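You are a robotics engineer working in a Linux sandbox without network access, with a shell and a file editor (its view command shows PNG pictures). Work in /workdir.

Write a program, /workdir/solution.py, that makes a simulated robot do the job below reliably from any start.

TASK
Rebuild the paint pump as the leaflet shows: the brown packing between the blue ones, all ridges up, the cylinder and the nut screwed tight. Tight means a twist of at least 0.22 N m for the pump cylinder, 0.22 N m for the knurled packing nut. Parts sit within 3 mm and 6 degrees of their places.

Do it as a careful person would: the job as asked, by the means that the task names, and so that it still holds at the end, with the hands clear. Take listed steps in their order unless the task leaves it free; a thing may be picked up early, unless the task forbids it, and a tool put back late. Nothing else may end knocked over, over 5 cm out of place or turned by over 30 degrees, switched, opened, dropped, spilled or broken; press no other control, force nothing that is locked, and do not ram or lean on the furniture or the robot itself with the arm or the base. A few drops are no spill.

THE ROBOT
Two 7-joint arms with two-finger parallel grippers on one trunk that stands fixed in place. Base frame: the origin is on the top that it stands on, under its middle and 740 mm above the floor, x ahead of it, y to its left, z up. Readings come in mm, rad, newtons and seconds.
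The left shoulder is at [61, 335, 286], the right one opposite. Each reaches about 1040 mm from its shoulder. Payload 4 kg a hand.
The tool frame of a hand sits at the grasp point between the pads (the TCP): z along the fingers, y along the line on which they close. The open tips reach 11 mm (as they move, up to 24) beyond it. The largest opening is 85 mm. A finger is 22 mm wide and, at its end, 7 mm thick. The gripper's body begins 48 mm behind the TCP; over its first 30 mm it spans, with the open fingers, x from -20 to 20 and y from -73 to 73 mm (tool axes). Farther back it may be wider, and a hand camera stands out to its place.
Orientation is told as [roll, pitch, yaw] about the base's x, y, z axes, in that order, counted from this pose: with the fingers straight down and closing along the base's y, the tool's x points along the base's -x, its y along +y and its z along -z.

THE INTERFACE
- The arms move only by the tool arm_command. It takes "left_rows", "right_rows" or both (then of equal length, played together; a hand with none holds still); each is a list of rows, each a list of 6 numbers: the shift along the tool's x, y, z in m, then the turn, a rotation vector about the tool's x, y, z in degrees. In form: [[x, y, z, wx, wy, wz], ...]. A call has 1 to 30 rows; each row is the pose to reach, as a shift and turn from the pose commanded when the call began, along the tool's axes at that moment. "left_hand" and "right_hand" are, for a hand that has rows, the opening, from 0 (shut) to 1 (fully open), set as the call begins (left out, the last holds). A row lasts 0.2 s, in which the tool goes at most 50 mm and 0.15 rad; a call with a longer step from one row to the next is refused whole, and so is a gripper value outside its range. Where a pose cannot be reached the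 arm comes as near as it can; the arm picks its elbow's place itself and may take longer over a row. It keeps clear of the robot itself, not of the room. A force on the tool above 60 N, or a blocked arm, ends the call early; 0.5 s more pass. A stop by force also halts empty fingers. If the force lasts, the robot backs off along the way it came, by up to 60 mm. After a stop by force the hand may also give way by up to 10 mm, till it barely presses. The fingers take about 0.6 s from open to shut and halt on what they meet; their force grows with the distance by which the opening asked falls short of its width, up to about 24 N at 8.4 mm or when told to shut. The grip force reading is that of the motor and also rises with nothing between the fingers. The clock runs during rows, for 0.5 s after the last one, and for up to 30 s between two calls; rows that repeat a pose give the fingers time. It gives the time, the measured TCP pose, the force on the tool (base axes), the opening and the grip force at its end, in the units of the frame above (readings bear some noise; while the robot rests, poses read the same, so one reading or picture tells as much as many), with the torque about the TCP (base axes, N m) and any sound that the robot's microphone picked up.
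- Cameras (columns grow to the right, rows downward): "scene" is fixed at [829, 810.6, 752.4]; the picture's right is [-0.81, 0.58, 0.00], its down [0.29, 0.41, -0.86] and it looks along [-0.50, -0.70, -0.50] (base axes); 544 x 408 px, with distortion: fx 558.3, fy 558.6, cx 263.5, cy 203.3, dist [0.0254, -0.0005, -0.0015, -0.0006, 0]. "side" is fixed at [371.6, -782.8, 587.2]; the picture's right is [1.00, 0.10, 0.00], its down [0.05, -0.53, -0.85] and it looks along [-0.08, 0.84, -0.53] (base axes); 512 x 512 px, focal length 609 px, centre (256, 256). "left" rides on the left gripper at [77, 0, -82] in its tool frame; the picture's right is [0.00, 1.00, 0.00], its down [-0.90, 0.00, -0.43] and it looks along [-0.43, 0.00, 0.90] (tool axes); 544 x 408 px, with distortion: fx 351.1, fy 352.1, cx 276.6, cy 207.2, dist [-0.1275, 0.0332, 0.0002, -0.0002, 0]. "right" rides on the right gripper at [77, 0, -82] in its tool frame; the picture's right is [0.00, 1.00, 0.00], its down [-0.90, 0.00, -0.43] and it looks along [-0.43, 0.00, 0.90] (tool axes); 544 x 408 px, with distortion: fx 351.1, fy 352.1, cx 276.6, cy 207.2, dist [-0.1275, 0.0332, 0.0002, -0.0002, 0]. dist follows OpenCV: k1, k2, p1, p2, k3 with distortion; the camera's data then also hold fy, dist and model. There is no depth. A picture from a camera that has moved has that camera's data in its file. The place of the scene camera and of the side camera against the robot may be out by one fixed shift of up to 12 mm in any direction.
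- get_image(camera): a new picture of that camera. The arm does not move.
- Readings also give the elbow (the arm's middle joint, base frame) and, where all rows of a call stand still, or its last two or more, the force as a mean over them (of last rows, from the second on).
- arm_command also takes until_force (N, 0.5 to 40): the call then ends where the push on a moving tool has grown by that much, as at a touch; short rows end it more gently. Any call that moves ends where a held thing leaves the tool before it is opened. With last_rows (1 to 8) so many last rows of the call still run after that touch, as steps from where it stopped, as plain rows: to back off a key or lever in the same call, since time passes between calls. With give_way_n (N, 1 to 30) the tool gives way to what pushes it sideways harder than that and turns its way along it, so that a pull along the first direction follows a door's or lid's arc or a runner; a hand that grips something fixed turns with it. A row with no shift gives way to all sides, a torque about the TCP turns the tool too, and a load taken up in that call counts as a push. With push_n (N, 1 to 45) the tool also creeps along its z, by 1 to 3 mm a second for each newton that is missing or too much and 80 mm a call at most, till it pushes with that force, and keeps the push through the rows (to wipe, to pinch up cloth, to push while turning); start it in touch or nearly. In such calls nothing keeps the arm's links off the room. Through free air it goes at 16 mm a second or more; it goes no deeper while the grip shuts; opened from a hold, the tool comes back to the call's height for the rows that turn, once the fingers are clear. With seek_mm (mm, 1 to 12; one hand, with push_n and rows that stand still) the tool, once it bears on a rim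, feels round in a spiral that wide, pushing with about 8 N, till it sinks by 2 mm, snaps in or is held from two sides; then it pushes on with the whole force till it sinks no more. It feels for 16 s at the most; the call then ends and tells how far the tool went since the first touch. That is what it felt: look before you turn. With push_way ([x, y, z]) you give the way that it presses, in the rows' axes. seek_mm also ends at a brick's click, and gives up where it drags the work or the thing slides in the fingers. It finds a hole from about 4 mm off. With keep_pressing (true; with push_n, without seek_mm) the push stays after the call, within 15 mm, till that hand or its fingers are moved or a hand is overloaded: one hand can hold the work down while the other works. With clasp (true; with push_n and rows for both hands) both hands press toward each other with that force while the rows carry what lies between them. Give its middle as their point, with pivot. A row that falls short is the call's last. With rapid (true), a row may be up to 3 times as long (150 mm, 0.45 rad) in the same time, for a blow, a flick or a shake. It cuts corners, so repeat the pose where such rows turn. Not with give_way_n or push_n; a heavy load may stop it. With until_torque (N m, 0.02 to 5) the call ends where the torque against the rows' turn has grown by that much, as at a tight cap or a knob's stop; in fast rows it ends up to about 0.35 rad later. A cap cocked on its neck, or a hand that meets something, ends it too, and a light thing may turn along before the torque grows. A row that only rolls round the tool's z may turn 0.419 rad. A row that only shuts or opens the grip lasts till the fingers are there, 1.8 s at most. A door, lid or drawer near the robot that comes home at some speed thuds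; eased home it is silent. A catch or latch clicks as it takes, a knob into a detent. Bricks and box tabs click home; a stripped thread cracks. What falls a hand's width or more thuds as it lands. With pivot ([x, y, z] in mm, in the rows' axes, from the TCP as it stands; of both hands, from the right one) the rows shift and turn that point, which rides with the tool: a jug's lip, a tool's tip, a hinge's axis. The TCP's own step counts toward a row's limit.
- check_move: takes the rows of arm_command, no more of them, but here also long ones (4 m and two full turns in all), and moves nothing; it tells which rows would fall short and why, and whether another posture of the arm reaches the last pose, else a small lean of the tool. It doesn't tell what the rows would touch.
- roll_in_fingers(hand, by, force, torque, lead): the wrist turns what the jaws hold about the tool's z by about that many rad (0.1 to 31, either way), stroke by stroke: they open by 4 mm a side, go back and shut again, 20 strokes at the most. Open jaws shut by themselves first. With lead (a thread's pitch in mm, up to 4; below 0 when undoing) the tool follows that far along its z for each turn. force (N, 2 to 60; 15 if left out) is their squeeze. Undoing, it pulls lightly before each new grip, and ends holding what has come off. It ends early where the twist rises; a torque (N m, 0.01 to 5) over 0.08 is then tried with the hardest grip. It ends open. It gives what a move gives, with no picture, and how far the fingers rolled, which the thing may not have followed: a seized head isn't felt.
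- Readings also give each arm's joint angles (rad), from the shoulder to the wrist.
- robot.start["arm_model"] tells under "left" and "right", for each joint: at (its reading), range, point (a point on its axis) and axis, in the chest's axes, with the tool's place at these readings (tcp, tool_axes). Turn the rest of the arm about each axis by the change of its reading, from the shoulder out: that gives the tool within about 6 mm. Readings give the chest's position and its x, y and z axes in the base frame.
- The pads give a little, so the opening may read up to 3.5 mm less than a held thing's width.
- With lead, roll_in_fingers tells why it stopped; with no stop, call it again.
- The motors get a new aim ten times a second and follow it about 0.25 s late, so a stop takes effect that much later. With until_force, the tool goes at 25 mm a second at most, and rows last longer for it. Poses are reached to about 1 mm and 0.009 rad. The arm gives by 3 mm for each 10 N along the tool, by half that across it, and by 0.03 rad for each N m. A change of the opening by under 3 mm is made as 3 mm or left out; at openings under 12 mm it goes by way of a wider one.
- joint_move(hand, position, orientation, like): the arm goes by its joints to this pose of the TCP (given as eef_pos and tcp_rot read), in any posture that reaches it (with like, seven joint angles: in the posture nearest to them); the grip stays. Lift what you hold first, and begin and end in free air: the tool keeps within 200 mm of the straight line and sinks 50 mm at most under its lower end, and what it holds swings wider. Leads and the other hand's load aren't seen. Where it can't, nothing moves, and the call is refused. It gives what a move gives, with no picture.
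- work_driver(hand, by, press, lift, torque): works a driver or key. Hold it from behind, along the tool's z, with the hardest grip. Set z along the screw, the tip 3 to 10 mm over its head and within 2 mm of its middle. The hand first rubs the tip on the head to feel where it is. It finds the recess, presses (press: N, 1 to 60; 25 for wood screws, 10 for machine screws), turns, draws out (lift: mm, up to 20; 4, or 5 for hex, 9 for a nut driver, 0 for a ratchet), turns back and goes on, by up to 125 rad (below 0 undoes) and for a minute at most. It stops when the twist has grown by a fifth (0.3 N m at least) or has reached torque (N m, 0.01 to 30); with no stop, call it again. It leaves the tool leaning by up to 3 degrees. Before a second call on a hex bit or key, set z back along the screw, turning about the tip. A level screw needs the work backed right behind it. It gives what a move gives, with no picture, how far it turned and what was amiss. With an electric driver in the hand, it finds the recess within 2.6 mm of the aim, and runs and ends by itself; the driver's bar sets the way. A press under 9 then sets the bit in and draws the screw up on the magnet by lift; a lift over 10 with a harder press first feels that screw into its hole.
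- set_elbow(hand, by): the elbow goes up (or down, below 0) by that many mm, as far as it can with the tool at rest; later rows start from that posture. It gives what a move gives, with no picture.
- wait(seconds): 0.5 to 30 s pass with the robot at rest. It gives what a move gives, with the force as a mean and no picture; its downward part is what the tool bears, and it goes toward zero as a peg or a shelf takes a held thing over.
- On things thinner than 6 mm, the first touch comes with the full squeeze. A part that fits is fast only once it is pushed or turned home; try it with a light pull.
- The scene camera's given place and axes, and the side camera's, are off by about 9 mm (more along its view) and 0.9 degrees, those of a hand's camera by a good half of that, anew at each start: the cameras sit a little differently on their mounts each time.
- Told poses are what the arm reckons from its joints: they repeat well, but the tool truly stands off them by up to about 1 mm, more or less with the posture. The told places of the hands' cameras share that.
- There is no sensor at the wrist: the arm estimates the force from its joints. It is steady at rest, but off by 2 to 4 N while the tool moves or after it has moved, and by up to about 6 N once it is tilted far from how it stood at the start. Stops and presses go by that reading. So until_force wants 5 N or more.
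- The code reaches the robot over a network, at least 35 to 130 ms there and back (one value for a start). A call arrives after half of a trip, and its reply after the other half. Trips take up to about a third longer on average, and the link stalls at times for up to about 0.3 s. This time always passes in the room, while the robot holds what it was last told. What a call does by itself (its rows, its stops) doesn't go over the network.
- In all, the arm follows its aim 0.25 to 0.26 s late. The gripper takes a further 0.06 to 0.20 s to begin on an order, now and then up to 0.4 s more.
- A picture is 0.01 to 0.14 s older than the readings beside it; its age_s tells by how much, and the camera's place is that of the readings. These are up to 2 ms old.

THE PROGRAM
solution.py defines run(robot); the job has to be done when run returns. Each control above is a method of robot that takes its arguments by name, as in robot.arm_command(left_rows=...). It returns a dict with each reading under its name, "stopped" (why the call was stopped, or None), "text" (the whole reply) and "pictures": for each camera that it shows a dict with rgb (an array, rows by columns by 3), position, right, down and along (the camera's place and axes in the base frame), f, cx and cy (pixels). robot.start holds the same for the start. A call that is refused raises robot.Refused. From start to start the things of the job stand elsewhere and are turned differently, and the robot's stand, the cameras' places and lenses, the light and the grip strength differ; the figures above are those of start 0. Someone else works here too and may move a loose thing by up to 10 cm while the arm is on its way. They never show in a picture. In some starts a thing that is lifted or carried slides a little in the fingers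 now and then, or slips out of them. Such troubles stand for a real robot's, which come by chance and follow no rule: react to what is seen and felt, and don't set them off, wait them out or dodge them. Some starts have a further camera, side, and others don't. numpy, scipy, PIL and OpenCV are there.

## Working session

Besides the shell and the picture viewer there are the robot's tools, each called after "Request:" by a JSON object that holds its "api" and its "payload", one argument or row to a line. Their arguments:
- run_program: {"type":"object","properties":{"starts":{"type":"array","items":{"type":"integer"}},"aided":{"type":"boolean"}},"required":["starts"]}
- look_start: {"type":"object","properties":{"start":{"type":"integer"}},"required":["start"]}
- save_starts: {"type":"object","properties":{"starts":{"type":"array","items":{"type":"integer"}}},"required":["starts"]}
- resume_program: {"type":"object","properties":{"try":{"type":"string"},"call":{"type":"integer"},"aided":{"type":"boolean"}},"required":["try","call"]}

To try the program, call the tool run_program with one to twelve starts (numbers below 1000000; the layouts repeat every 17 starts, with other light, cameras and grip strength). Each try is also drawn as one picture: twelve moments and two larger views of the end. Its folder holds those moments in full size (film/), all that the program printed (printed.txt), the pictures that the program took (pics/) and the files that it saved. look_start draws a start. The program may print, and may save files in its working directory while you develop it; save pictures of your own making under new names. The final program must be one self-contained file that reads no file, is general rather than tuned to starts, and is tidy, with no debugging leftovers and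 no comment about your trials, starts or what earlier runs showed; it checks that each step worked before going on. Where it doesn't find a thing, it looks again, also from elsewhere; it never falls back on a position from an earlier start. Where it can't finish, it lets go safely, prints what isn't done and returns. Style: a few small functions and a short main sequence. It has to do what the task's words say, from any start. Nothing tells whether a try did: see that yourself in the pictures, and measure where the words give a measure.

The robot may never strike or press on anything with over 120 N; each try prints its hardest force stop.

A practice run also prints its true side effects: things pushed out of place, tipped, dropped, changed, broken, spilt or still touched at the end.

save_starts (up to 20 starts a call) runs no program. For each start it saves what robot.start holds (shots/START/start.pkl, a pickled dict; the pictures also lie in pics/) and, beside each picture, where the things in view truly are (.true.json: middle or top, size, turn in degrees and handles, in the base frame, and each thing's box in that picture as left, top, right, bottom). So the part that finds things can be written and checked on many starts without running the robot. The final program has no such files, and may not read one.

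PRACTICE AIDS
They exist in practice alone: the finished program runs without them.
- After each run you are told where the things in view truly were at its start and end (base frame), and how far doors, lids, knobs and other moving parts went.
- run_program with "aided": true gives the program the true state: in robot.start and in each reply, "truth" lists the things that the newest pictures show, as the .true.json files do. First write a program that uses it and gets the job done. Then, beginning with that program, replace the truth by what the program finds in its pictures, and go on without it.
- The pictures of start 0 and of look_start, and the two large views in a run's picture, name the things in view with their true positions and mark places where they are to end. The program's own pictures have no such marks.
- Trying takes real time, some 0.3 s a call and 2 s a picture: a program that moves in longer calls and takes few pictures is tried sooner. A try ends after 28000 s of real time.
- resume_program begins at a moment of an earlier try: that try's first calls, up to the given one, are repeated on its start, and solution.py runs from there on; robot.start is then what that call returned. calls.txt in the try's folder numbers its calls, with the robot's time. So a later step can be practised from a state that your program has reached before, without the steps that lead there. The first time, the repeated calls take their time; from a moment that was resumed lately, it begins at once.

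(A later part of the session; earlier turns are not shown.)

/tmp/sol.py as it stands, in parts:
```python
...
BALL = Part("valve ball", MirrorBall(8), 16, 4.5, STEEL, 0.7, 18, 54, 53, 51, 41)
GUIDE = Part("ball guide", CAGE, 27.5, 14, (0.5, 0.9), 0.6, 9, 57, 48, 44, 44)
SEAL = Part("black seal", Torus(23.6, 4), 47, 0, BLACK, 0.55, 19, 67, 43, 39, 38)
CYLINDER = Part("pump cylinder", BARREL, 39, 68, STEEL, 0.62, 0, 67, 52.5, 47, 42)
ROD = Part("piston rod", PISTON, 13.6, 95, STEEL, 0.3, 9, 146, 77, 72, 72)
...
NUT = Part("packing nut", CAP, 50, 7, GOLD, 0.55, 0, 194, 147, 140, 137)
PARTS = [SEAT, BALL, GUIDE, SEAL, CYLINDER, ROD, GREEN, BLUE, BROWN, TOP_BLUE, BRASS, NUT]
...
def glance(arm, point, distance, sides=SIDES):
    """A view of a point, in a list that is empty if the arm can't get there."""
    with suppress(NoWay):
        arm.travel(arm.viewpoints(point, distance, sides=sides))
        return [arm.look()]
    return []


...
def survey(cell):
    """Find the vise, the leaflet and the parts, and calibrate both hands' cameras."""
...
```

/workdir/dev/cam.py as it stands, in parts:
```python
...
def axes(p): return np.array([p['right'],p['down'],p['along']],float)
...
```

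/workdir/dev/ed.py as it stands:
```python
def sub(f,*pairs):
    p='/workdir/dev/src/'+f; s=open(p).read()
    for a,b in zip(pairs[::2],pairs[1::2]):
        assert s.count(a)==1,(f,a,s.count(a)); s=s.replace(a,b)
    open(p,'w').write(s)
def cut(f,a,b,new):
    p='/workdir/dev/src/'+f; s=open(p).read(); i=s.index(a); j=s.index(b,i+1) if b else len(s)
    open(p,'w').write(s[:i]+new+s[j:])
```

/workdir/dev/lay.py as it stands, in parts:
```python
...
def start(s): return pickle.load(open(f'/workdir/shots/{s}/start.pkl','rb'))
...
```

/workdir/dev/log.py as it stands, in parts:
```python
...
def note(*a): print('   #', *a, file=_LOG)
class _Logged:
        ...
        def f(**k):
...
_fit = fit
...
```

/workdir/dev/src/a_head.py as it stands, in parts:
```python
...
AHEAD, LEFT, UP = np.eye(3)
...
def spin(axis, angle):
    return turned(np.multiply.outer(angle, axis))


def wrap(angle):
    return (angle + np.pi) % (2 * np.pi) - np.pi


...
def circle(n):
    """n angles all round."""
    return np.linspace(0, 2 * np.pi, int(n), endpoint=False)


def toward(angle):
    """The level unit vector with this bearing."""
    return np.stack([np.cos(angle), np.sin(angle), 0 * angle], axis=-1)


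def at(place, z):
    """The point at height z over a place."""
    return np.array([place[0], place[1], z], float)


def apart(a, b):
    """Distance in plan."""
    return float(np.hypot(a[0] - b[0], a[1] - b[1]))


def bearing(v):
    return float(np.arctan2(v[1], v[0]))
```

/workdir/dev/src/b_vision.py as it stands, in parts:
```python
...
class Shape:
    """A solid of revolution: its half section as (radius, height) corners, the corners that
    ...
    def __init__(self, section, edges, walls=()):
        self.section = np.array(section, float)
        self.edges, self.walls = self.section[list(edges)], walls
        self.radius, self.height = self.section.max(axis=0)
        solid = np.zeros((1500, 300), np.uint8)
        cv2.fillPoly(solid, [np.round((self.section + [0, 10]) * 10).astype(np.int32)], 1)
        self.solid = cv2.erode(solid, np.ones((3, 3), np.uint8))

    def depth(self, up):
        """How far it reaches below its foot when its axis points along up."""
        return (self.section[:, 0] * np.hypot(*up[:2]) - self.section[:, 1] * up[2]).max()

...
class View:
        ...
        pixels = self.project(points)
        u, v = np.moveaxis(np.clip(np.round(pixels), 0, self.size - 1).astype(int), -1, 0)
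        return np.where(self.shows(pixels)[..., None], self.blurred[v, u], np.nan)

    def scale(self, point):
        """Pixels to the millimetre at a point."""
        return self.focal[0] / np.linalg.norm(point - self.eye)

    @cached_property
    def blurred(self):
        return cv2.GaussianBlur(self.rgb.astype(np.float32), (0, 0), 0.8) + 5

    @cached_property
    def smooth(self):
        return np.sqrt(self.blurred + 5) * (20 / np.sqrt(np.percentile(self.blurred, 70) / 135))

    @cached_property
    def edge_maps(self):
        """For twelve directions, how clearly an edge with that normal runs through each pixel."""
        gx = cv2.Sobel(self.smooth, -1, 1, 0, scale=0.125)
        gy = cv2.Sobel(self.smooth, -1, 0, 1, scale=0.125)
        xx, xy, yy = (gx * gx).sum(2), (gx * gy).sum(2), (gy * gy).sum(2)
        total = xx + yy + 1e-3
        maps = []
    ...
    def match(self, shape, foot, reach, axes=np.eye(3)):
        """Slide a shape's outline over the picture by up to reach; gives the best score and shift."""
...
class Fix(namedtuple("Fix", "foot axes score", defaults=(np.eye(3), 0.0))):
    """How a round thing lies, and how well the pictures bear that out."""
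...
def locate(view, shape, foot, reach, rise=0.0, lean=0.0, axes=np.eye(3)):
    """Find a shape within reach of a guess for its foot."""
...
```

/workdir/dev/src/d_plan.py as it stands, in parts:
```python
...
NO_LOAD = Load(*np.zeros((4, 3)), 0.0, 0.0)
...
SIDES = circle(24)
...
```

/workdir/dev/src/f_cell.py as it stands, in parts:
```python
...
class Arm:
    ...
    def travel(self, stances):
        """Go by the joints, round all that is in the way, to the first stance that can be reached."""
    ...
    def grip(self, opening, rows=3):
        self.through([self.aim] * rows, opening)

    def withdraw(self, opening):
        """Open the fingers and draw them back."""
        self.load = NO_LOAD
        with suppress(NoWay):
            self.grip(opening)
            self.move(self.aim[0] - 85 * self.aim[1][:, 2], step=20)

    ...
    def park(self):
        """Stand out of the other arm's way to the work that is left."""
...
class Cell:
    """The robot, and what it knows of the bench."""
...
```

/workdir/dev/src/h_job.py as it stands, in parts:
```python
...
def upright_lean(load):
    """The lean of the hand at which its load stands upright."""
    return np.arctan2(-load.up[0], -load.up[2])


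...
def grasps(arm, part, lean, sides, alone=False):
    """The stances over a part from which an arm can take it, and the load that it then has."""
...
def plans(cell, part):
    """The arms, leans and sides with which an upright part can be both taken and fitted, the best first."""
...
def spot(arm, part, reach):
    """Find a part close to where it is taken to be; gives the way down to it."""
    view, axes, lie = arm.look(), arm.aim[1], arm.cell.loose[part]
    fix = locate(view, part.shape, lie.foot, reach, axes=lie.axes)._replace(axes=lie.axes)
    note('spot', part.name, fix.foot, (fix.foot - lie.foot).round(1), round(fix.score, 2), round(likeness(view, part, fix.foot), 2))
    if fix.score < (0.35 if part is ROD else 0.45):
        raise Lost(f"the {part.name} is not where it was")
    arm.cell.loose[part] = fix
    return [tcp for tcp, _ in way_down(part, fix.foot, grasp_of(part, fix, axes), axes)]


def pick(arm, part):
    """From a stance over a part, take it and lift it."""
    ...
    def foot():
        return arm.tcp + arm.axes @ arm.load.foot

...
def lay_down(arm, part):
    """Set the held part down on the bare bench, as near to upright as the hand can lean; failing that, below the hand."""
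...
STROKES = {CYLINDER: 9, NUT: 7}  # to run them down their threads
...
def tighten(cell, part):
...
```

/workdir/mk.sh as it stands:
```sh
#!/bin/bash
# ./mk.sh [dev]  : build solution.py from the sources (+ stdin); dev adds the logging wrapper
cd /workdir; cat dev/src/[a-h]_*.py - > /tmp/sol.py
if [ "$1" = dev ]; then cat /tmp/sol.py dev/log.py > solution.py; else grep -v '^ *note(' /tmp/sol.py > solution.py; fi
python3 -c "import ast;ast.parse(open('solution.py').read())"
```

View /tmp/a.png

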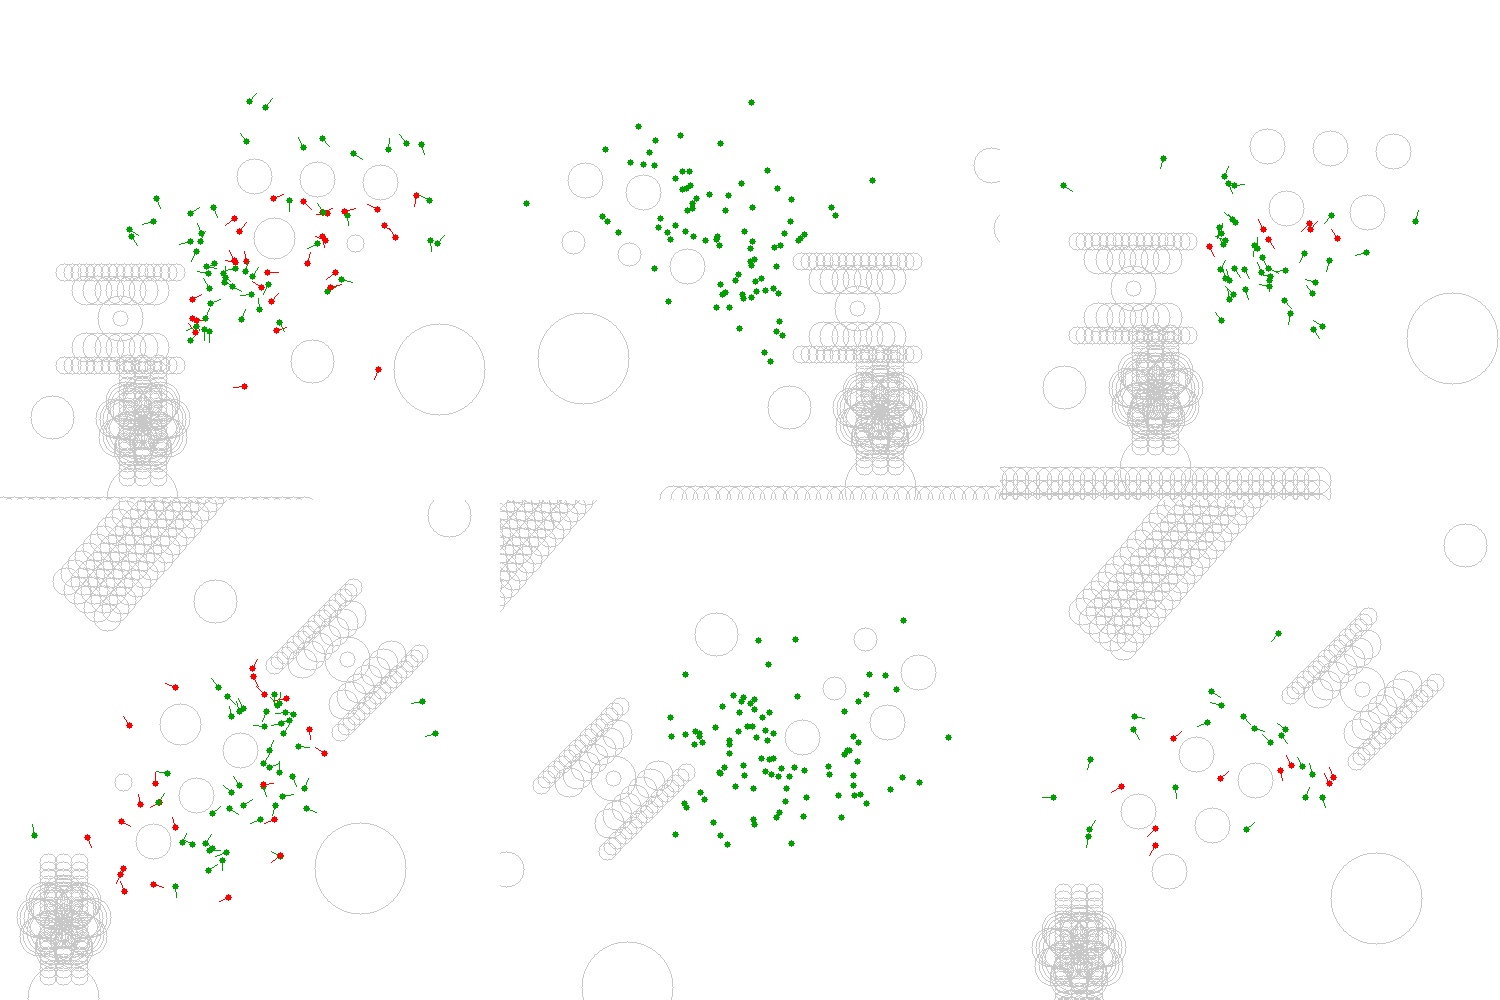

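```bash
cd /workdir && cat > /tmp/e3.py <<'E'
import sys; sys.path.insert(0,'/workdir/dev')
from ed import *
sub('b_vision.py',
'''        self.section = np.array(section, float)
        self.edges, self.walls = self.section[list(edges)], walls
''','''        self.section, self.corners = np.array(section, float), list(edges)
        self.edges, self.walls = self.section[self.corners], walls
''',
'''    def depth(self, up):''','''    @cached_property
    def fallen(self):
        """The same with all its outer walls and the edges of its underside."""
        walls = [(r, low + 1, high - 1) for (r, low), (next_r, high) in zip(self.section, self.section[1:])
                 if abs(next_r - r) < 0.5 and high > low + 6]
        return Shape(self.section, [k for k in dict.fromkeys([1, *self.corners, 0]) if self.section[k, 0]], walls)

    def depth(self, up):''')
sub('h_job.py','fix = locate(view, part.shape, lie.foot, reach, axes=lie.axes)','fix = locate(view, part.shape.fallen if lie.tilt else part.shape, lie.foot, reach, axes=lie.axes)')
E
python3 /tmp/e3.py; cat > dev/x_tumble.py <<'E'

_K={'packing nut':'knurled packing nut','lower blue packing':'blue packing','upper blue packing':'blue packing'}
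_UP=[UP]
_withdraw=Arm.withdraw
def _w(self,opening):
    if self.load is not NO_LOAD: _UP[0]=self.axes@self.load.up
    _withdraw(self,opening)
Arm.withdraw=_w
def search(arm,part):
    cell=arm.cell; mid=cell.loose[part].foot; arm.grip(85); vs=[]; first=cell.robot.n+1
    def true():
        ts=[t for t in cell.robot.truth or [] if t['name']==_K.get(part.name,part.name)]
        return min(ts,key=lambda t:apart(t['centre'],mid)) if ts else None
    t=None
    for side in circle(3):
        vs+=glance(arm,at(mid+60*toward(side),20),270); t=true() or t
    sides=SIDES
    for _ in range(3):
        for v in glance(arm,np.array(t['centre'],float),175+part.shape.height/2,sides):
            vs.append(v); sides=sides[np.cos(sides-bearing(v.tool_axes[:,0]))<0.3]; t=true() or t
    tilt=np.radians(t['tilt']); tilt=0 if tilt<.1 else np.pi if tilt>3.04 else tilt
    if part in (BALL,SEAL): tilt=0
    def pose(b):
        ax=spin(UP,b)@spin(LEFT,tilt) if tilt else np.eye(3); foot=np.array(t['centre'],float)-part.shape.height/2*ax[:,2]
        if tilt in (0,np.pi): foot[2]=min((0,9,part.laid),key=lambda z:abs(z+part.shape.depth(ax[:,2])-foot[2]))+part.shape.depth(ax[:,2])
        return Fix(foot,ax)
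    b=bearing(_UP[0])
    if .1<tilt<3.04: b=max(b+np.radians(np.arange(-40,41,2)),key=lambda b:sum(v.match(part.shape.fallen,pose(b).foot,2,pose(b).axes)[0] for v in vs[-2:]))
    cell.loose[part]=pose(b)
    note('oracle',part.name,first,cell.robot.n,t['centre'],t['tilt'],round(np.degrees(b)),round(np.degrees(bearing(_UP[0]))))
def tumble(cell,part,turn):
    global righting_lean
    lie=cell.loose[part]; found=[]
    choices=[SIDES] if not .1<lie.tilt<3 else bearing(lie.up)+np.array([[0],[np.pi]])
    for lean,arm,sides in product((0.5,-0.75) if turn<1.6 else (0.7,-1.05),cell.arms.values(),choices):
        picks,load=grasps(arm,part,lean,sides,alone=True); new=np.clip(lean-np.sign(lean)*turn,-1.1,.87)
        if picks and abs(wrap(upright_lean(load)-new))>1.4: found.append((picks[0].cost+3*(arm is not cell.busy),arm,lean,sides,new))
    if not found: return note('no tumble')
    _,arm,lean,sides,new=min(found,key=lambda f:f[0]); keep=righting_lean
    righting_lean=lambda *a:(new,0)
    try:
        arm.other.park(); cell.busy=arm; arm.grip(part.opening); arm.travel(grasps(arm,part,lean,sides)[0])
        pick(arm,part); lay_down(arm,part)
    except Trouble as e: note('tumble trouble',e)
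    finally:
        righting_lean=keep
        cell.loose.setdefault(part,Fix(at(arm.tcp+arm.axes@arm.load.foot,0))); arm.withdraw(part.width+9)
    search(arm,part)
def run(robot):
    cell=Cell(robot); survey(cell); s=int(robot.start['left_eef_pos'][0]*10)%2
    for part in _ORDER:
        note('fit',part.name,'after call',robot.k)
        try:
            if part in (BALL,SEAL): tumble0(cell,part)
            else:
                for turn in {GUIDE:(1.57,1.57),NUT:(1.57,1.57),CYLINDER:(1.57,),ROD:(1.57,)}.get(part,(1.92,)): tumble(cell,part,turn)
            _fit(cell,part)
            if part in STROKES: tighten(cell,part)
        except Trouble as e: print('!!',part.name,e); note('!!',e)
def tumble0(cell,part):
    arm,lean,sides=plans(cell,part)[0]
    arm.other.park(); cell.busy=arm; arm.grip(part.opening); arm.travel(grasps(arm,part,lean,sides)[0])
    try: pick(arm,part); lay_down(arm,part)
    except Trouble as e: note('tumble trouble',e)
    cell.loose.setdefault(part,Fix(at(arm.tcp+arm.axes@arm.load.foot,0))); arm.withdraw(part.width+9); search(arm,part)
_ORDER=PARTS
E
./mk.sh dev < dev/x_tumble.py
```

```text
(no output)
```

Request:
{"api": "run_program", "payload": {
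  "starts": [13,14,3,7],
  "aided": true
}}

```text
start 13: the program ran to its end; ended at 114 s after 36 calls; force stops 0; side effects: none; picture: runs/030_start13/film.png
truly, at the start (base frame, mm): valve seat middle [202.0, -68.0, 22.0], turned 126.0 degrees; valve ball middle [243.0, -125.0, 26.0], turned 126.0 degrees; ball guide middle [283.0, -182.0, 21.0], turned 126.0 degrees; black seal middle [161.0, -128.0, 21.0], turned 126.0 degrees; piston rod middle [212.0, -202.0, 70.0], turned 126.0 degrees; green gland middle [265.0, 350.0, 22.0], turned 98.0 degrees; blue packing middle [214.0, 211.0, 21.0], turned 98.0 degrees; brown packing middle [274.0, 286.0, 21.0], turned 98.0 degrees; blue packing middle [205.0, 276.0, 21.0], turned 98.0 degrees; brass gland middle [196.0, 340.0, 23.0], turned 98.0 degrees; pump cylinder middle [-26.0, -148.0, 52.0], turned 120.0 degrees; knurled packing nut middle [58.0, 213.0, 13.0], turned 82.0 degrees; valve parts board middle [214.0, -145.0, 15.0], turned 126.0 degrees
truly, at the end (base frame, mm): valve seat middle [202.0, -68.0, 22.0], turned 126.0 degrees; valve ball middle [243.0, -125.0, 26.0], turned 126.0 degrees; ball guide middle [283.0, -182.0, 21.0], turned 126.0 degrees; black seal middle [161.0, -128.0, 21.0], turned 126.0 degrees; piston rod middle [212.0, -202.0, 70.0], turned 126.0 degrees; green gland middle [265.0, 350.0, 22.0], turned 98.0 degrees; blue packing middle [214.0, 211.0, 21.0], turned 98.0 degrees; brown packing middle [274.0, 286.0, 21.0], turned 98.0 degrees; blue packing middle [205.0, 276.0, 21.0], turned 98.0 degrees; brass gland middle [196.0, 340.0, 23.0], turned 98.0 degrees; pump cylinder middle [-26.0, -148.0, 52.0], turned 120.0 degrees; knurled packing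 nut middle [58.0, 213.0, 13.0], turned 82.0 degrees; valve parts board middle [214.0, -145.0, 15.0], turned 126.0 degrees; packing board middle [240.0, 281.0, 11.0], turned 98.0 degrees; leaflet middle [-202.0, 38.0, 133.0], turned 99.0 degrees
Traceback (most recent call last):
  File "solution.py", line 1358, in run
    try: _run(_Logged(robot))
         ~~~~^^^^^^^^^^^^^^^^
  File "solution.py", line 1301, in run
    cell=Cell(robot); survey(cell); s=int(robot.start['left_eef_pos'][0]*10)%2
                      ~~~~~~^^^^^^
  File "solution.py", line 936, in survey
    calibrate(arm.other)
    ~~~~~~~~~^^^^^^^^^^^
  File "solution.py", line 790, in calibrate
    raise Trouble(f"the {arm.hand} camera can't make out the housing")
<run_path>.Trouble: the left camera can't make out the housing

start 14: the program ran to its end; ended at 1018 s after 551 calls; force stops 0; side effects: none; picture: runs/030_start14/film.png
truly, at the start (base frame, mm): valve seat middle [262.0, -147.0, 22.0], turned 99.0 degrees; valve ball middle [273.0, -216.0, 26.0], turned 99.0 degrees; ball guide middle [284.0, -286.0, 21.0], turned 99.0 degrees; black seal middle [199.0, -183.0, 21.0], turned 99.0 degrees; piston rod middle [211.0, -272.0, 70.0], turned 99.0 degrees; green gland middle [248.0, 279.0, 22.0], turned 109.0 degrees; blue packing middle [223.0, 134.0, 21.0], turned 109.0 degrees; brown packing middle [269.0, 218.0, 21.0], turned 109.0 degrees; blue packing middle [202.0, 195.0, 21.0], turned 109.0 degrees; brass gland middle [181.0, 257.0, 23.0], turned 109.0 degrees; pump cylinder middle [48.0, -162.0, 52.0], turned 107.0 degrees; knurled packing nut middle [-30.0, 120.0, 13.0], turned 69.0 degrees; packing board middle [235.0, 207.0, 11.0], turned 109.0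 degrees; valve parts board middle [238.0, -222.0, 15.0], turned 99.0 degrees
truly, at the end (base frame, mm): valve ball middle [116.0, 29.0, 49.0], turned -166.0 degrees; ball guide middle [251.0, 2.0, 12.0], turned 105.0 degrees; black seal middle [115.0, 30.0, 40.0], turned -60.0 degrees; piston rod middle [211.0, -272.0, 70.0], turned 99.0 degrees; green gland middle [248.0, 279.0, 22.0], turned 109.0 degrees; blue packing middle [223.0, 134.0, 21.0], turned 109.0 degrees; brown packing middle [269.0, 218.0, 21.0], turned 109.0 degrees; blue packing middle [202.0, 195.0, 21.0], turned 109.0 degrees; brass gland middle [181.0, 257.0, 23.0], turned 109.0 degrees; pump cylinder middle [115.0, 30.0, 94.0], turned 62.0 degrees; knurled packing nut middle [-30.0, 120.0, 13.0], turned 69.0 degrees; packing board middle [235.0, 207.0, 11.0], turned 109.0 degrees; leaflet middle [-186.0, 162.0, 133.0], turned 92.0 degrees; valve parts board middle [238.0, -222.0, 15.0], turned 99.0 degrees
Trying another way: the black seal does not go in.
Looking again: the black seal is not where it was.
!! black seal no hand can take the black seal where it lies
)
    ~~~~~~^^^^^^^^^^^^^^^^^^^
  File "solution.py", line 1203, in stroke
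    arm.through([(tcp - UP, turns[-1])] * 2 + [(tcp, a) for a in turns[::-1]], opening)
    ~~~~~~~~~~~^^^^^^^^^^^^^^^^^^^^^^^^^^^^^^^^^^^^^^^^^^^^^^^^^^^^^^^^^^^^^^^^^^^^^^^^
  File "solution.py", line 630, in through
    reply = self.call("arm_command", **options)
  File "solution.py", line 581, in call
    reply = self.cell.state = getattr(self.cell.robot, control)(**arguments)
                              ~~~~~~~~~~~~~~~~~~~~~~~~~~~~~~~~~^^^^^^^^^^^^^
  File "solution.py", line 1335, in f
    try: r = getattr(s.r, name)(**k)
             ~~~~~~~~~~~~~~~~~~^^^^^
           ~~~~~~~~~~~~^^
Refused: row 1 steps farther than a row can; nothing moved

start 3: the program ran to its end; ended at 2098 s after 1032 calls; force stops 0; side effects: none; picture: runs/030_start3/film.png
truly, at the start (base frame, mm): valve seat middle [135.0, -234.0, 22.0], turned -39.0 degrees; valve ball middle [80.0, -190.0, 26.0], turned -39.0 degrees; ball guide middle [26.0, -146.0, 21.0], turned -39.0 degrees; black seal middle [158.0, -166.0, 21.0], turned -39.0 degrees; piston rod middle [89.0, -108.0, 70.0], turned -39.0 degrees; green gland middle [412.0, -603.0, 22.0], turned -38.0 degrees; blue packing middle [352.0, -468.0, 21.0], turned -38.0 degrees; brown packing middle [361.0, -563.0, 21.0], turned -38.0 degrees; blue packing middle [404.0, -508.0, 21.0], turned -38.0 degrees; brass gland middle [455.0, -548.0, 23.0], turned -38.0 degrees; pump cylinder middle [313.0, -151.0, 52.0], turned -28.0 degrees; knurled packing nut middle [518.0, -347.0, 13.0], turned -62.0 degrees; leaflet middle [427.0, -31.0, 133.0], turned -50.0 degrees; packing board middle [382.0, -536.0, 11.0], turned -38.0 degrees
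truly, at the end (base frame, mm): valve seat middle [294.0, -315.0, 41.0], turned -55.0 degrees; valve ball middle [294.0, -315.0, 49.0], turned -7.0 degrees; ball guide middle [293.0, -315.0, 56.0], turned 119.0 degrees; black seal middle [294.0, -315.0, 40.0], turned 23.0 degrees; piston rod middle [294.0, -314.0, 133.0], turned -76.0 degrees; green gland middle [294.0, -314.0, 127.0], turned -116.0 degrees; blue packing middle [294.0, -315.0, 132.0], turned 152.0 degrees; brown packing middle [294.0, -315.0, 136.0], turned -53.0 degrees; blue packing middle [293.0, -315.0, 140.0], turned 165.0 degrees; brass gland middle [294.0, -315.0, 146.0], turned 78.0 degrees; pump cylinder middle [293.0, -315.0, 94.0], turned -115.0 degrees; knurled packing nut middle [293.0, -315.0, 150.0], turned -125.0 degrees; leaflet middle [427.0, -31.0, 133.0], turned -50.0 degrees; packing board middle [382.0, -536.0, 11.0], turned -38.0 degrees; valve parts board middle [102.0, -163.0, 15.0], turned -39.0 degrees
Looking again: the fingers missed the valve seat.

start 7: the program ran to its end; ended at 2194 s after 1048 calls; force stops 0; side effects: none; picture: runs/030_start7/film.png
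truly, at the start (base frame, mm): valve seat middle [122.0, -222.0, 22.0], turned -49.0 degrees; valve ball middle [76.0, -169.0, 26.0], turned -49.0 degrees; ball guide middle [30.0, -116.0, 21.0], turned -49.0 degrees; black seal middle [156.0, -158.0, 21.0], turned -49.0 degrees; piston rod middle [99.0, -89.0, 70.0], turned -49.0 degrees; green gland middle [337.0, -599.0, 22.0], turned -59.0 degrees; blue packing middle [331.0, -452.0, 21.0], turned -59.0 degrees; brown packing middle [304.0, -543.0, 21.0], turned -59.0 degrees; blue packing middle [364.0, -507.0, 21.0], turned -59.0 degrees; brass gland middle [397.0, -563.0, 23.0], turned -59.0 degrees; pump cylinder middle [336.0, -177.0, 52.0], turned -7.0 degrees; knurled packing nut middle [414.0, -402.0, 13.0], turned -44.0 degrees; packing board middle [334.0, -525.0, 11.0], turned -59.0 degrees; leaflet middle [588.0, -171.0, 133.0], turned -37.0 degrees
truly, at the end (base frame, mm): valve seat middle [293.0, -314.0, 41.0], turned -61.0 degrees; valve ball middle [293.0, -314.0, 49.0], turned -65.0 degrees; ball guide middle [294.0, -315.0, 56.0], turned 49.0 degrees; black seal middle [292.0, -315.0, 40.0], turned -46.0 degrees; piston rod middle [294.0, -315.0, 133.0], turned -155.0 degrees; green gland middle [247.0, -394.0, 3.0], turned -93.0 degrees; brown packing middle [294.0, -315.0, 131.0], turned -118.0 degrees; blue packing middle [294.0, -314.0, 136.0], turned -164.0 degrees; brass gland middle [294.0, -314.0, 141.0], turned -146.0 degrees; pump cylinder middle [293.0, -315.0, 94.0], turned 89.0 degrees; knurled packing nut middle [293.0, -315.0, 150.0], turned -37.0 degrees; packing board middle [334.0, -525.0, 11.0], turned -59.0 degrees; leaflet middle [588.0, -171.0, 133.0], turned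 -37.0 degrees; valve parts board middle [102.0, -146.0, 15.0], turned -49.0 degrees
Trying another way: the right arm finds no clear way.
Looking again: the green gland is not where it was.
!! green gland no hand can take the green gland where it lies
```

```bash
cd /workdir; cut -c1-250 runs/030_start13/log.txt | sed -n '22,60p'; python3 dev/story.py 030 14 | grep -v -e inhand -e ' cal ' -e leaflet -e parts| cut -c1-200 | head -70
```

```text
   # cal [114.48  29.63  -0.2 ] 0.79 [-1.36 -6.44  9.18] [-0.35  0.55  0.03] [115.03  28.83   0.  ] 0.365
  17   111   57.7 joint r [102.6, 88.6, 129.0] [0.0, -0.15, -3.03] w 85.3 0.0 F [-0.1, 0.9, 0.9] q [1.2, 0.5, -0.3, 1.8, 0.0, 0.9, -1.3]
  18 picture 8 right
   # cal [116.53  30.69   0.29] 0.8 [ 0.87 -4.39  8.92] [ 0.   -0.07  0.14] [115.1   29.71   0.  ] 0.409
  19   119   61.0 joint r [109.2, 102.3, 178.4] [-0.23, -0.21, 2.63] w 85.3 0.1 F [1.4, 1.5, -0.1] q [1.7, 0.3, 0.4, 2.0, -0.4, 0.6, -1.5]
  20   122   62.3 joint r [123.9, 20.4, 124.5] [0.0, -0.15, 2.36] w 85.3 0.0 F [1.5, 1.2, 1.5] q [1.6, 0.4, 0.4, 2.2, -0.5, 0.6, -1.6]
  21 picture 9 right
   # cal [114.94  29.76   0.15] 0.78 [ 0.79 -4.55  8.96] [-0.04 -0.05  0.15] [115.08  29.71   0.  ] 0.419
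   # calibrated right [ 0.78 -4.56  8.86] [-0.05 -0.04  0.14] [115.07  29.71   0.  ] 0.3486556216748461
   # leaflet 0.28429276 [-110.66   68.03    0.  ] 188.16732472209318 179.0
   # parts [np.float64(0.73), np.float64(0.69), np.float64(0.78), np.float64(0.84)] {'lve seat': array([201., -69.,  19.]), 'lve ball': array([ 242., -126.,   18.]), 'll guide': array([ 284., -182.,    9.]), 'ack seal': array([ 161., -129.,   19.]), 
  22   167   83.4 joint r [413.9, -505.5, 271.2] [0.18, -0.19, 0.87] w 85.3 0.2 F [-0.3, 0.6, 1.3] q [-0.4, 0.4, 0.3, 1.6, -0.3, 1.4, -1.5]
  23   173   86.5 joint r [93.5, -809.6, 320.3] [0.0, -0.0, 0.34] w 85.3 0.0 F [0.1, -1.4, 1.0] q [-1.3, 0.4, 0.3, 1.3, -0.1, 1.4, -1.2]
  24   186   94.2 joint l [171.1, -26.6, 223.7] [-0.0, -0.15, 2.35] w 85.3 0.0 F [-1.1, -2.1, -0.9] q [1.4, 0.3, 0.3, 1.7, -0.2, 1.2, -0.3]
  25 picture 10 left
   # cal [122.64  27.59   5.87] 0.73 [ 0.   -0.78 16.38] [-2.31  1.47  0.17] [105.18  34.5    0.  ] 0.406
  26   193   97.8 joint l [199.6, 39.4, 207.1] [0.0, -0.15, 1.46] w 85.3 0.0 F [-0.9, -0.1, -1.4] q [1.5, 0.3, 0.4, 1.9, -0.0, 1.1, 0.6]
  27 picture 11 left
   # cal [114.43  40.03  -0.28] 0.78 [-3.3  -7.59 10.25] [-1.61  1.43  0.24] [116.41  28.14   0.  ] 0.418
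  28   198  100.2 joint l [65.7, 50.9, 130.0] [0.0, 0.0, 1.46] w 85.3 0.1 F [-1.1, -0.1, -0.7] q [1.5, 0.2, -0.0, 2.3, 0.0, 0.6, 0.1]
  29 picture 12 left
   # cal [116.    27.16  -2.61] 0.82 [-1.93 -2.35  9.14] [-0.73  1.08 -0.03] [116.04  29.09   0.  ] 0.503
  30   212  106.8 joint l [67.5, 129.9, 171.2] [-0.24, -0.27, -3.02] w 85.3 0.1 F [-2.0, -0.4, -1.4] q [1.4, 0.2, 0.2, 2.3, -0.3, 1.0, -1.1]
  31   215  108.7 joint l [111.0, -65.3, 206.0] [-0.0, -0.15, -3.03] w 85.3 0.0 F [-2.1, -0.5, -1.2] q [1.3, 0.3, -0.0, 1.8, -0.2, 1.0, -1.4]
  32 picture 13 left
   # cal [114.46  30.11  -1.58] 0.79 [-0.76 -3.91  8.44] [-1.1   1.05 -0.17] [115.07  28.77   0.  ] 0.531
  33   220  111.1 joint l [102.9, 89.1, 128.4] [0.0, -0.15, -3.03] w 85.3 0.0 F [-1.2, -1.4, -1.9] q [1.2, 0.2, -0.0, 2.4, -0.2, 0.6, -1.1]
  34 picture 14 left
   # cal [116.79  31.91   0.62] 0.76 [ 3.15 -1.5   7.73] [-0.76  0.07 -0.12] [114.97  30.01   0.  ] 0.566
  35   226  114.1 joint l [123.9, 21.1, 124.1] [0.0, -0.15, 2.36] w 85.3 0.1 F [-1.9, 0.4, -1.0] q [1.3, 0.4, -0.0, 2.1, -0.1, 0.8, -0.4]
  36 picture 15 left
   # cal [115.25  29.14   1.82] 0.76 [ 2.64 -1.57  7.84] [-0.77  0.19 -0.08] [114.9   29.98   0.  ] 0.607
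   # Traceback (most recent call last):
  File "solution.py", line 1358, in run
    try: _run(_Logged(robot))
         ~~~~^^^^^^^^^^^^^^^^
  File "solution.py", line 1301, in run
    cell=Cell(robot); survey(cell); s=int(robot.start['left_eef_pos'][0]*10)%2
                      ~~~~~~^^^^^^
   vise [125.07 13.08 0. ] [113.35 27.11 5.83] 0.7777730822563171 | p1 
   calibrated left [ 0.99 -0.05 3.59] [-0.35 0.01 0.05] [114.7 30.14 0. ] 0.5052932595658546 | 
   calibrated right [ 0.17 2.1 -0.95] [-0.61 -0.14 0.01] [115.02 29.66 0. ] 0.2878196802971925 | 
   fit valve seat after call 31 | 
   spot [ 261.27 -148.21 19. ] [-0.8 -1. -0. ] 0.82 0.85 | p14 [262, -147, 22]t0
   spot [ 261.19 -147.88 19. ] [-0.1 0.3 -0. ] 0.84 0.83 | p15 [262, -147, 22]t0
   oracle 16 21 [254.0, -27.0, 14.0] 90 -43 -45 | p21 [254, -27, 14]t90
   spot [251.61 -25.39 14. ] [-0.3 -0.3 -0. ] 0.89 0.66 | p22 [254, -27, 14]t90
   spot [252.06 -25.79 14. ] [ 0.5 -0.4 -0. ] 0.87 0.65 | p23 [254, -27, 14]t90
   oracle 24 29 [259.0, -19.0, 3.0] 0 -60 -60 | p29 [259, -19, 3]t0
   spot [258.67 -19.8 -0. ] [-0.3 -0.8 -0. ] 0.87 0.77 | p30 [259, -19, 3]t0
   spot [258.78 -19.74 -0. ] [ 0.1 0.1 -0. ] 0.91 0.81 | p31 [259, -19, 3]t0
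     lowered 51.7
   inspect [ 0.53 -0.79 0. ] 0.79 0.72 | p34 [115, 30, 41]t0
   fit valve ball after call 107 | 
   spot [ 271.92 -216.77 18. ] [-1.7 -0.6 -0. ] 0.67 0.97 | p35 [273, -216, 26]t0
   spot [ 272.2 -216.53 18. ] [ 0.3 0.2 -0. ] 0.67 0.97 | p36 [273, -216, 26]t0
   oracle 37 42 [266.0, -14.0, 8.0] 2 -135 -135 | p42 [266, -14, 8]t2
   spot [265.64 -13.24 -0. ] [-0.4 0.8 -0. ] 0.77 0.96 | p43 [266, -14, 8]t2
   spot [265.56 -13.21 -0. ] [-0.1 0. -0. ] 0.76 0.95 | p44 [266, -14, 8]t2
     lowered 51.2
   inspect [-0.46 -0.77 -0. ] 0.81 0.97 | p45 [115, 29, 49]t4
   fit ball guide after call 152 | 
   spot [ 283.55 -286.04 9. ] [-1.6 -0.8 -0. ] 0.82 0.8 | p46 [284, -286, 21]t0
   spot [ 283.91 -286.27 9. ] [ 0.4 -0.2 -0. ] 0.79 0.96 | p47 [284, -286, 21]t0
   oracle 48 53 [256.0, -25.0, 14.0] 90 0 0 | p53 [256, -25, 14]t90
   spot [245.11 -25.58 14. ] [ 0.6 -0.6 -0. ] 0.76 0.82 | p54 [256, -25, 14]t90
   spot [245.08 -25.54 14. ] [-0. 0. -0.] 0.75 0.24 | p55 [256, -25, 14]t90
   oracle 56 61 [249.0, -16.0, 12.0] 180 -56 -56 | p61 [249, -16, 12]t180
   spot [249.22 -16.14 23. ] [ 0.2 -0.1 -0. ] 0.89 0.0 | p62 [249, -16, 12]t180
   spot [249.43 -16.93 23. ] [ 0.2 -0.8 -0. ] 0.78 0.0 | p63 [249, -16, 12]t180
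REFUSED joint_move it found no way there; nothing moved {'position': [357.75, -64.16, 93.18], 'like': [-0.24, 1.3, -0.94, 1.45, 0.02, 1.36, 2.09], 'orientation': [0.0, 1.1, -0.52]}
   oracle 64 69 [276.0, -16.0, 14.0] 90 150 150 | p69 [276, -16, 14]t90
   spot [285.81 -21.94 14. ] [-0.1 -0.2 -0. ] 0.77 0.01 | p70 [276, -16, 14]t90
   spot [285.98 -21.92 14. ] [ 0.2 0. -0. ] 0.72 0.0 | p71 [276, -16, 14]t90
   oracle 72 77 [251.0, -9.0, 12.0] 0 -61 -61 | p77 [251, -9, 12]t0
   spot [250.85 -9.05 -0. ] [-0.2 -0.1 -0. ] 0.88 0.74 | p78 [251, -9, 12]t0
   spot [251.33 -9.37 -0. ] [ 0.5 -0.3 -0. ] 0.87 0.89 | p79 [251, -9, 12]t0
     lowered 43.9
   inspect [ 0.35 -0.53 0. ] 0.82 0.8 | p82 [115, 29, 56]t0
   fit black seal after call 286 | 
   spot [ 197.46 -181.8 19. ] [-1.6 1.3 0. ] 0.88 1.0 | p83 [199, -183, 21]t0
   spot [ 197.51 -182.66 19. ] [ 0.1 -0.9 0. ] 0.92 1.0 | p84 [199, -183, 21]t0
   oracle 85 90 [258.0, -24.0, 2.0] 0 45 45 | p90 [258, -24, 2]t0
   spot [257.44 -23.37 0. ] [-0.6 0.6 0. ] 0.7 0.59 | p91 [258, -24, 2]t0
   spot [256. -25.84 0. ] [-1.4 -2.5 0. ] 0.76 0.72 | p92 [258, -24, 2]t0
     lowered 55.61
     lowered 53.11 70.12 64.42 71.52 63.53 62.53 62.63 62.73 62.74 62.56 62.26 62.26 69.64 71.24 71.94
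   spot [240.16 3.66 -0. ] [-9.5 1.2 -0. ] 0.37 0.06 | p96 [115, 30, 40]t0
   oracle 97 102 [115.0, 30.0, 40.0] 0 120 120 | p102 [115, 30, 40]t0
   !! no hand can take the where it lies | 
   fit pump cylinder after call 442 | 
   spot [ 47.03 -161.39 0. ] [1.8 1.6 0. ] 0.69 0.99 | p103 [48, -162, 52]t0
   spot [ 48.09 -161.28 0. ] [1.1 0.1 0. ] 0.47 0.99 | p104 [48, -162, 52]t0
REFUSED joint_move it found no way there; nothing moved {'position': [148.41, -123.48, 145.97], 'like': [0.78, 0.77, -0.21, 1.65, -0.67, 1.16, -0.81], 'orientation': [0.0, -0.82, -2.88]}
   oracle 105 110 [49.0, -150.0, 22.0] 94 13 15 | p110 [49, -150, 22]t94
   spot [ -2.53 -162.72 25.63] [-1. -1.1 0. ] 0.5 0.87 | p111 [49, -150, 22]t94
   spot [ -2.09 -162.92 25.63] [ 0.4 -0.2 -0. ] 0.48 0.0 | p112 [49, -150, 22]t94
   oracle 113 118 [81.0, -142.0, 52.0] 0 -129 -129 | p118 [81, -142, 52]t0
   spot [ 79.85 -141.21 0. ] [-1.1 0.8 0. ] 0.79 0.99 | p119 [81, -142, 52]t0
   spot [ 80.62 -141.85 0. ] [ 0.8 -0.6 0. ] 0.8 0.96 | p120 [81, -142, 52]t0
     lowered 48.7
   inspect [-0.85 0.14 0. ] 0.8 0.98 | p123 [115, 30, 100]t0
546  2028 1014.2 arm_c l [114.7, 30.4, 132.6] [-0.01, -0.0, 0.88] w 38.1 35.8 F [-0.5, 0.4, -0.3] stopped in row 11 (left hand): the held thing left the tool; the commanded pose is now the measured on
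REFUSED arm_command row 1 steps farther than a row can; nothing moved {}
   Traceback (most recent call last): | 
```

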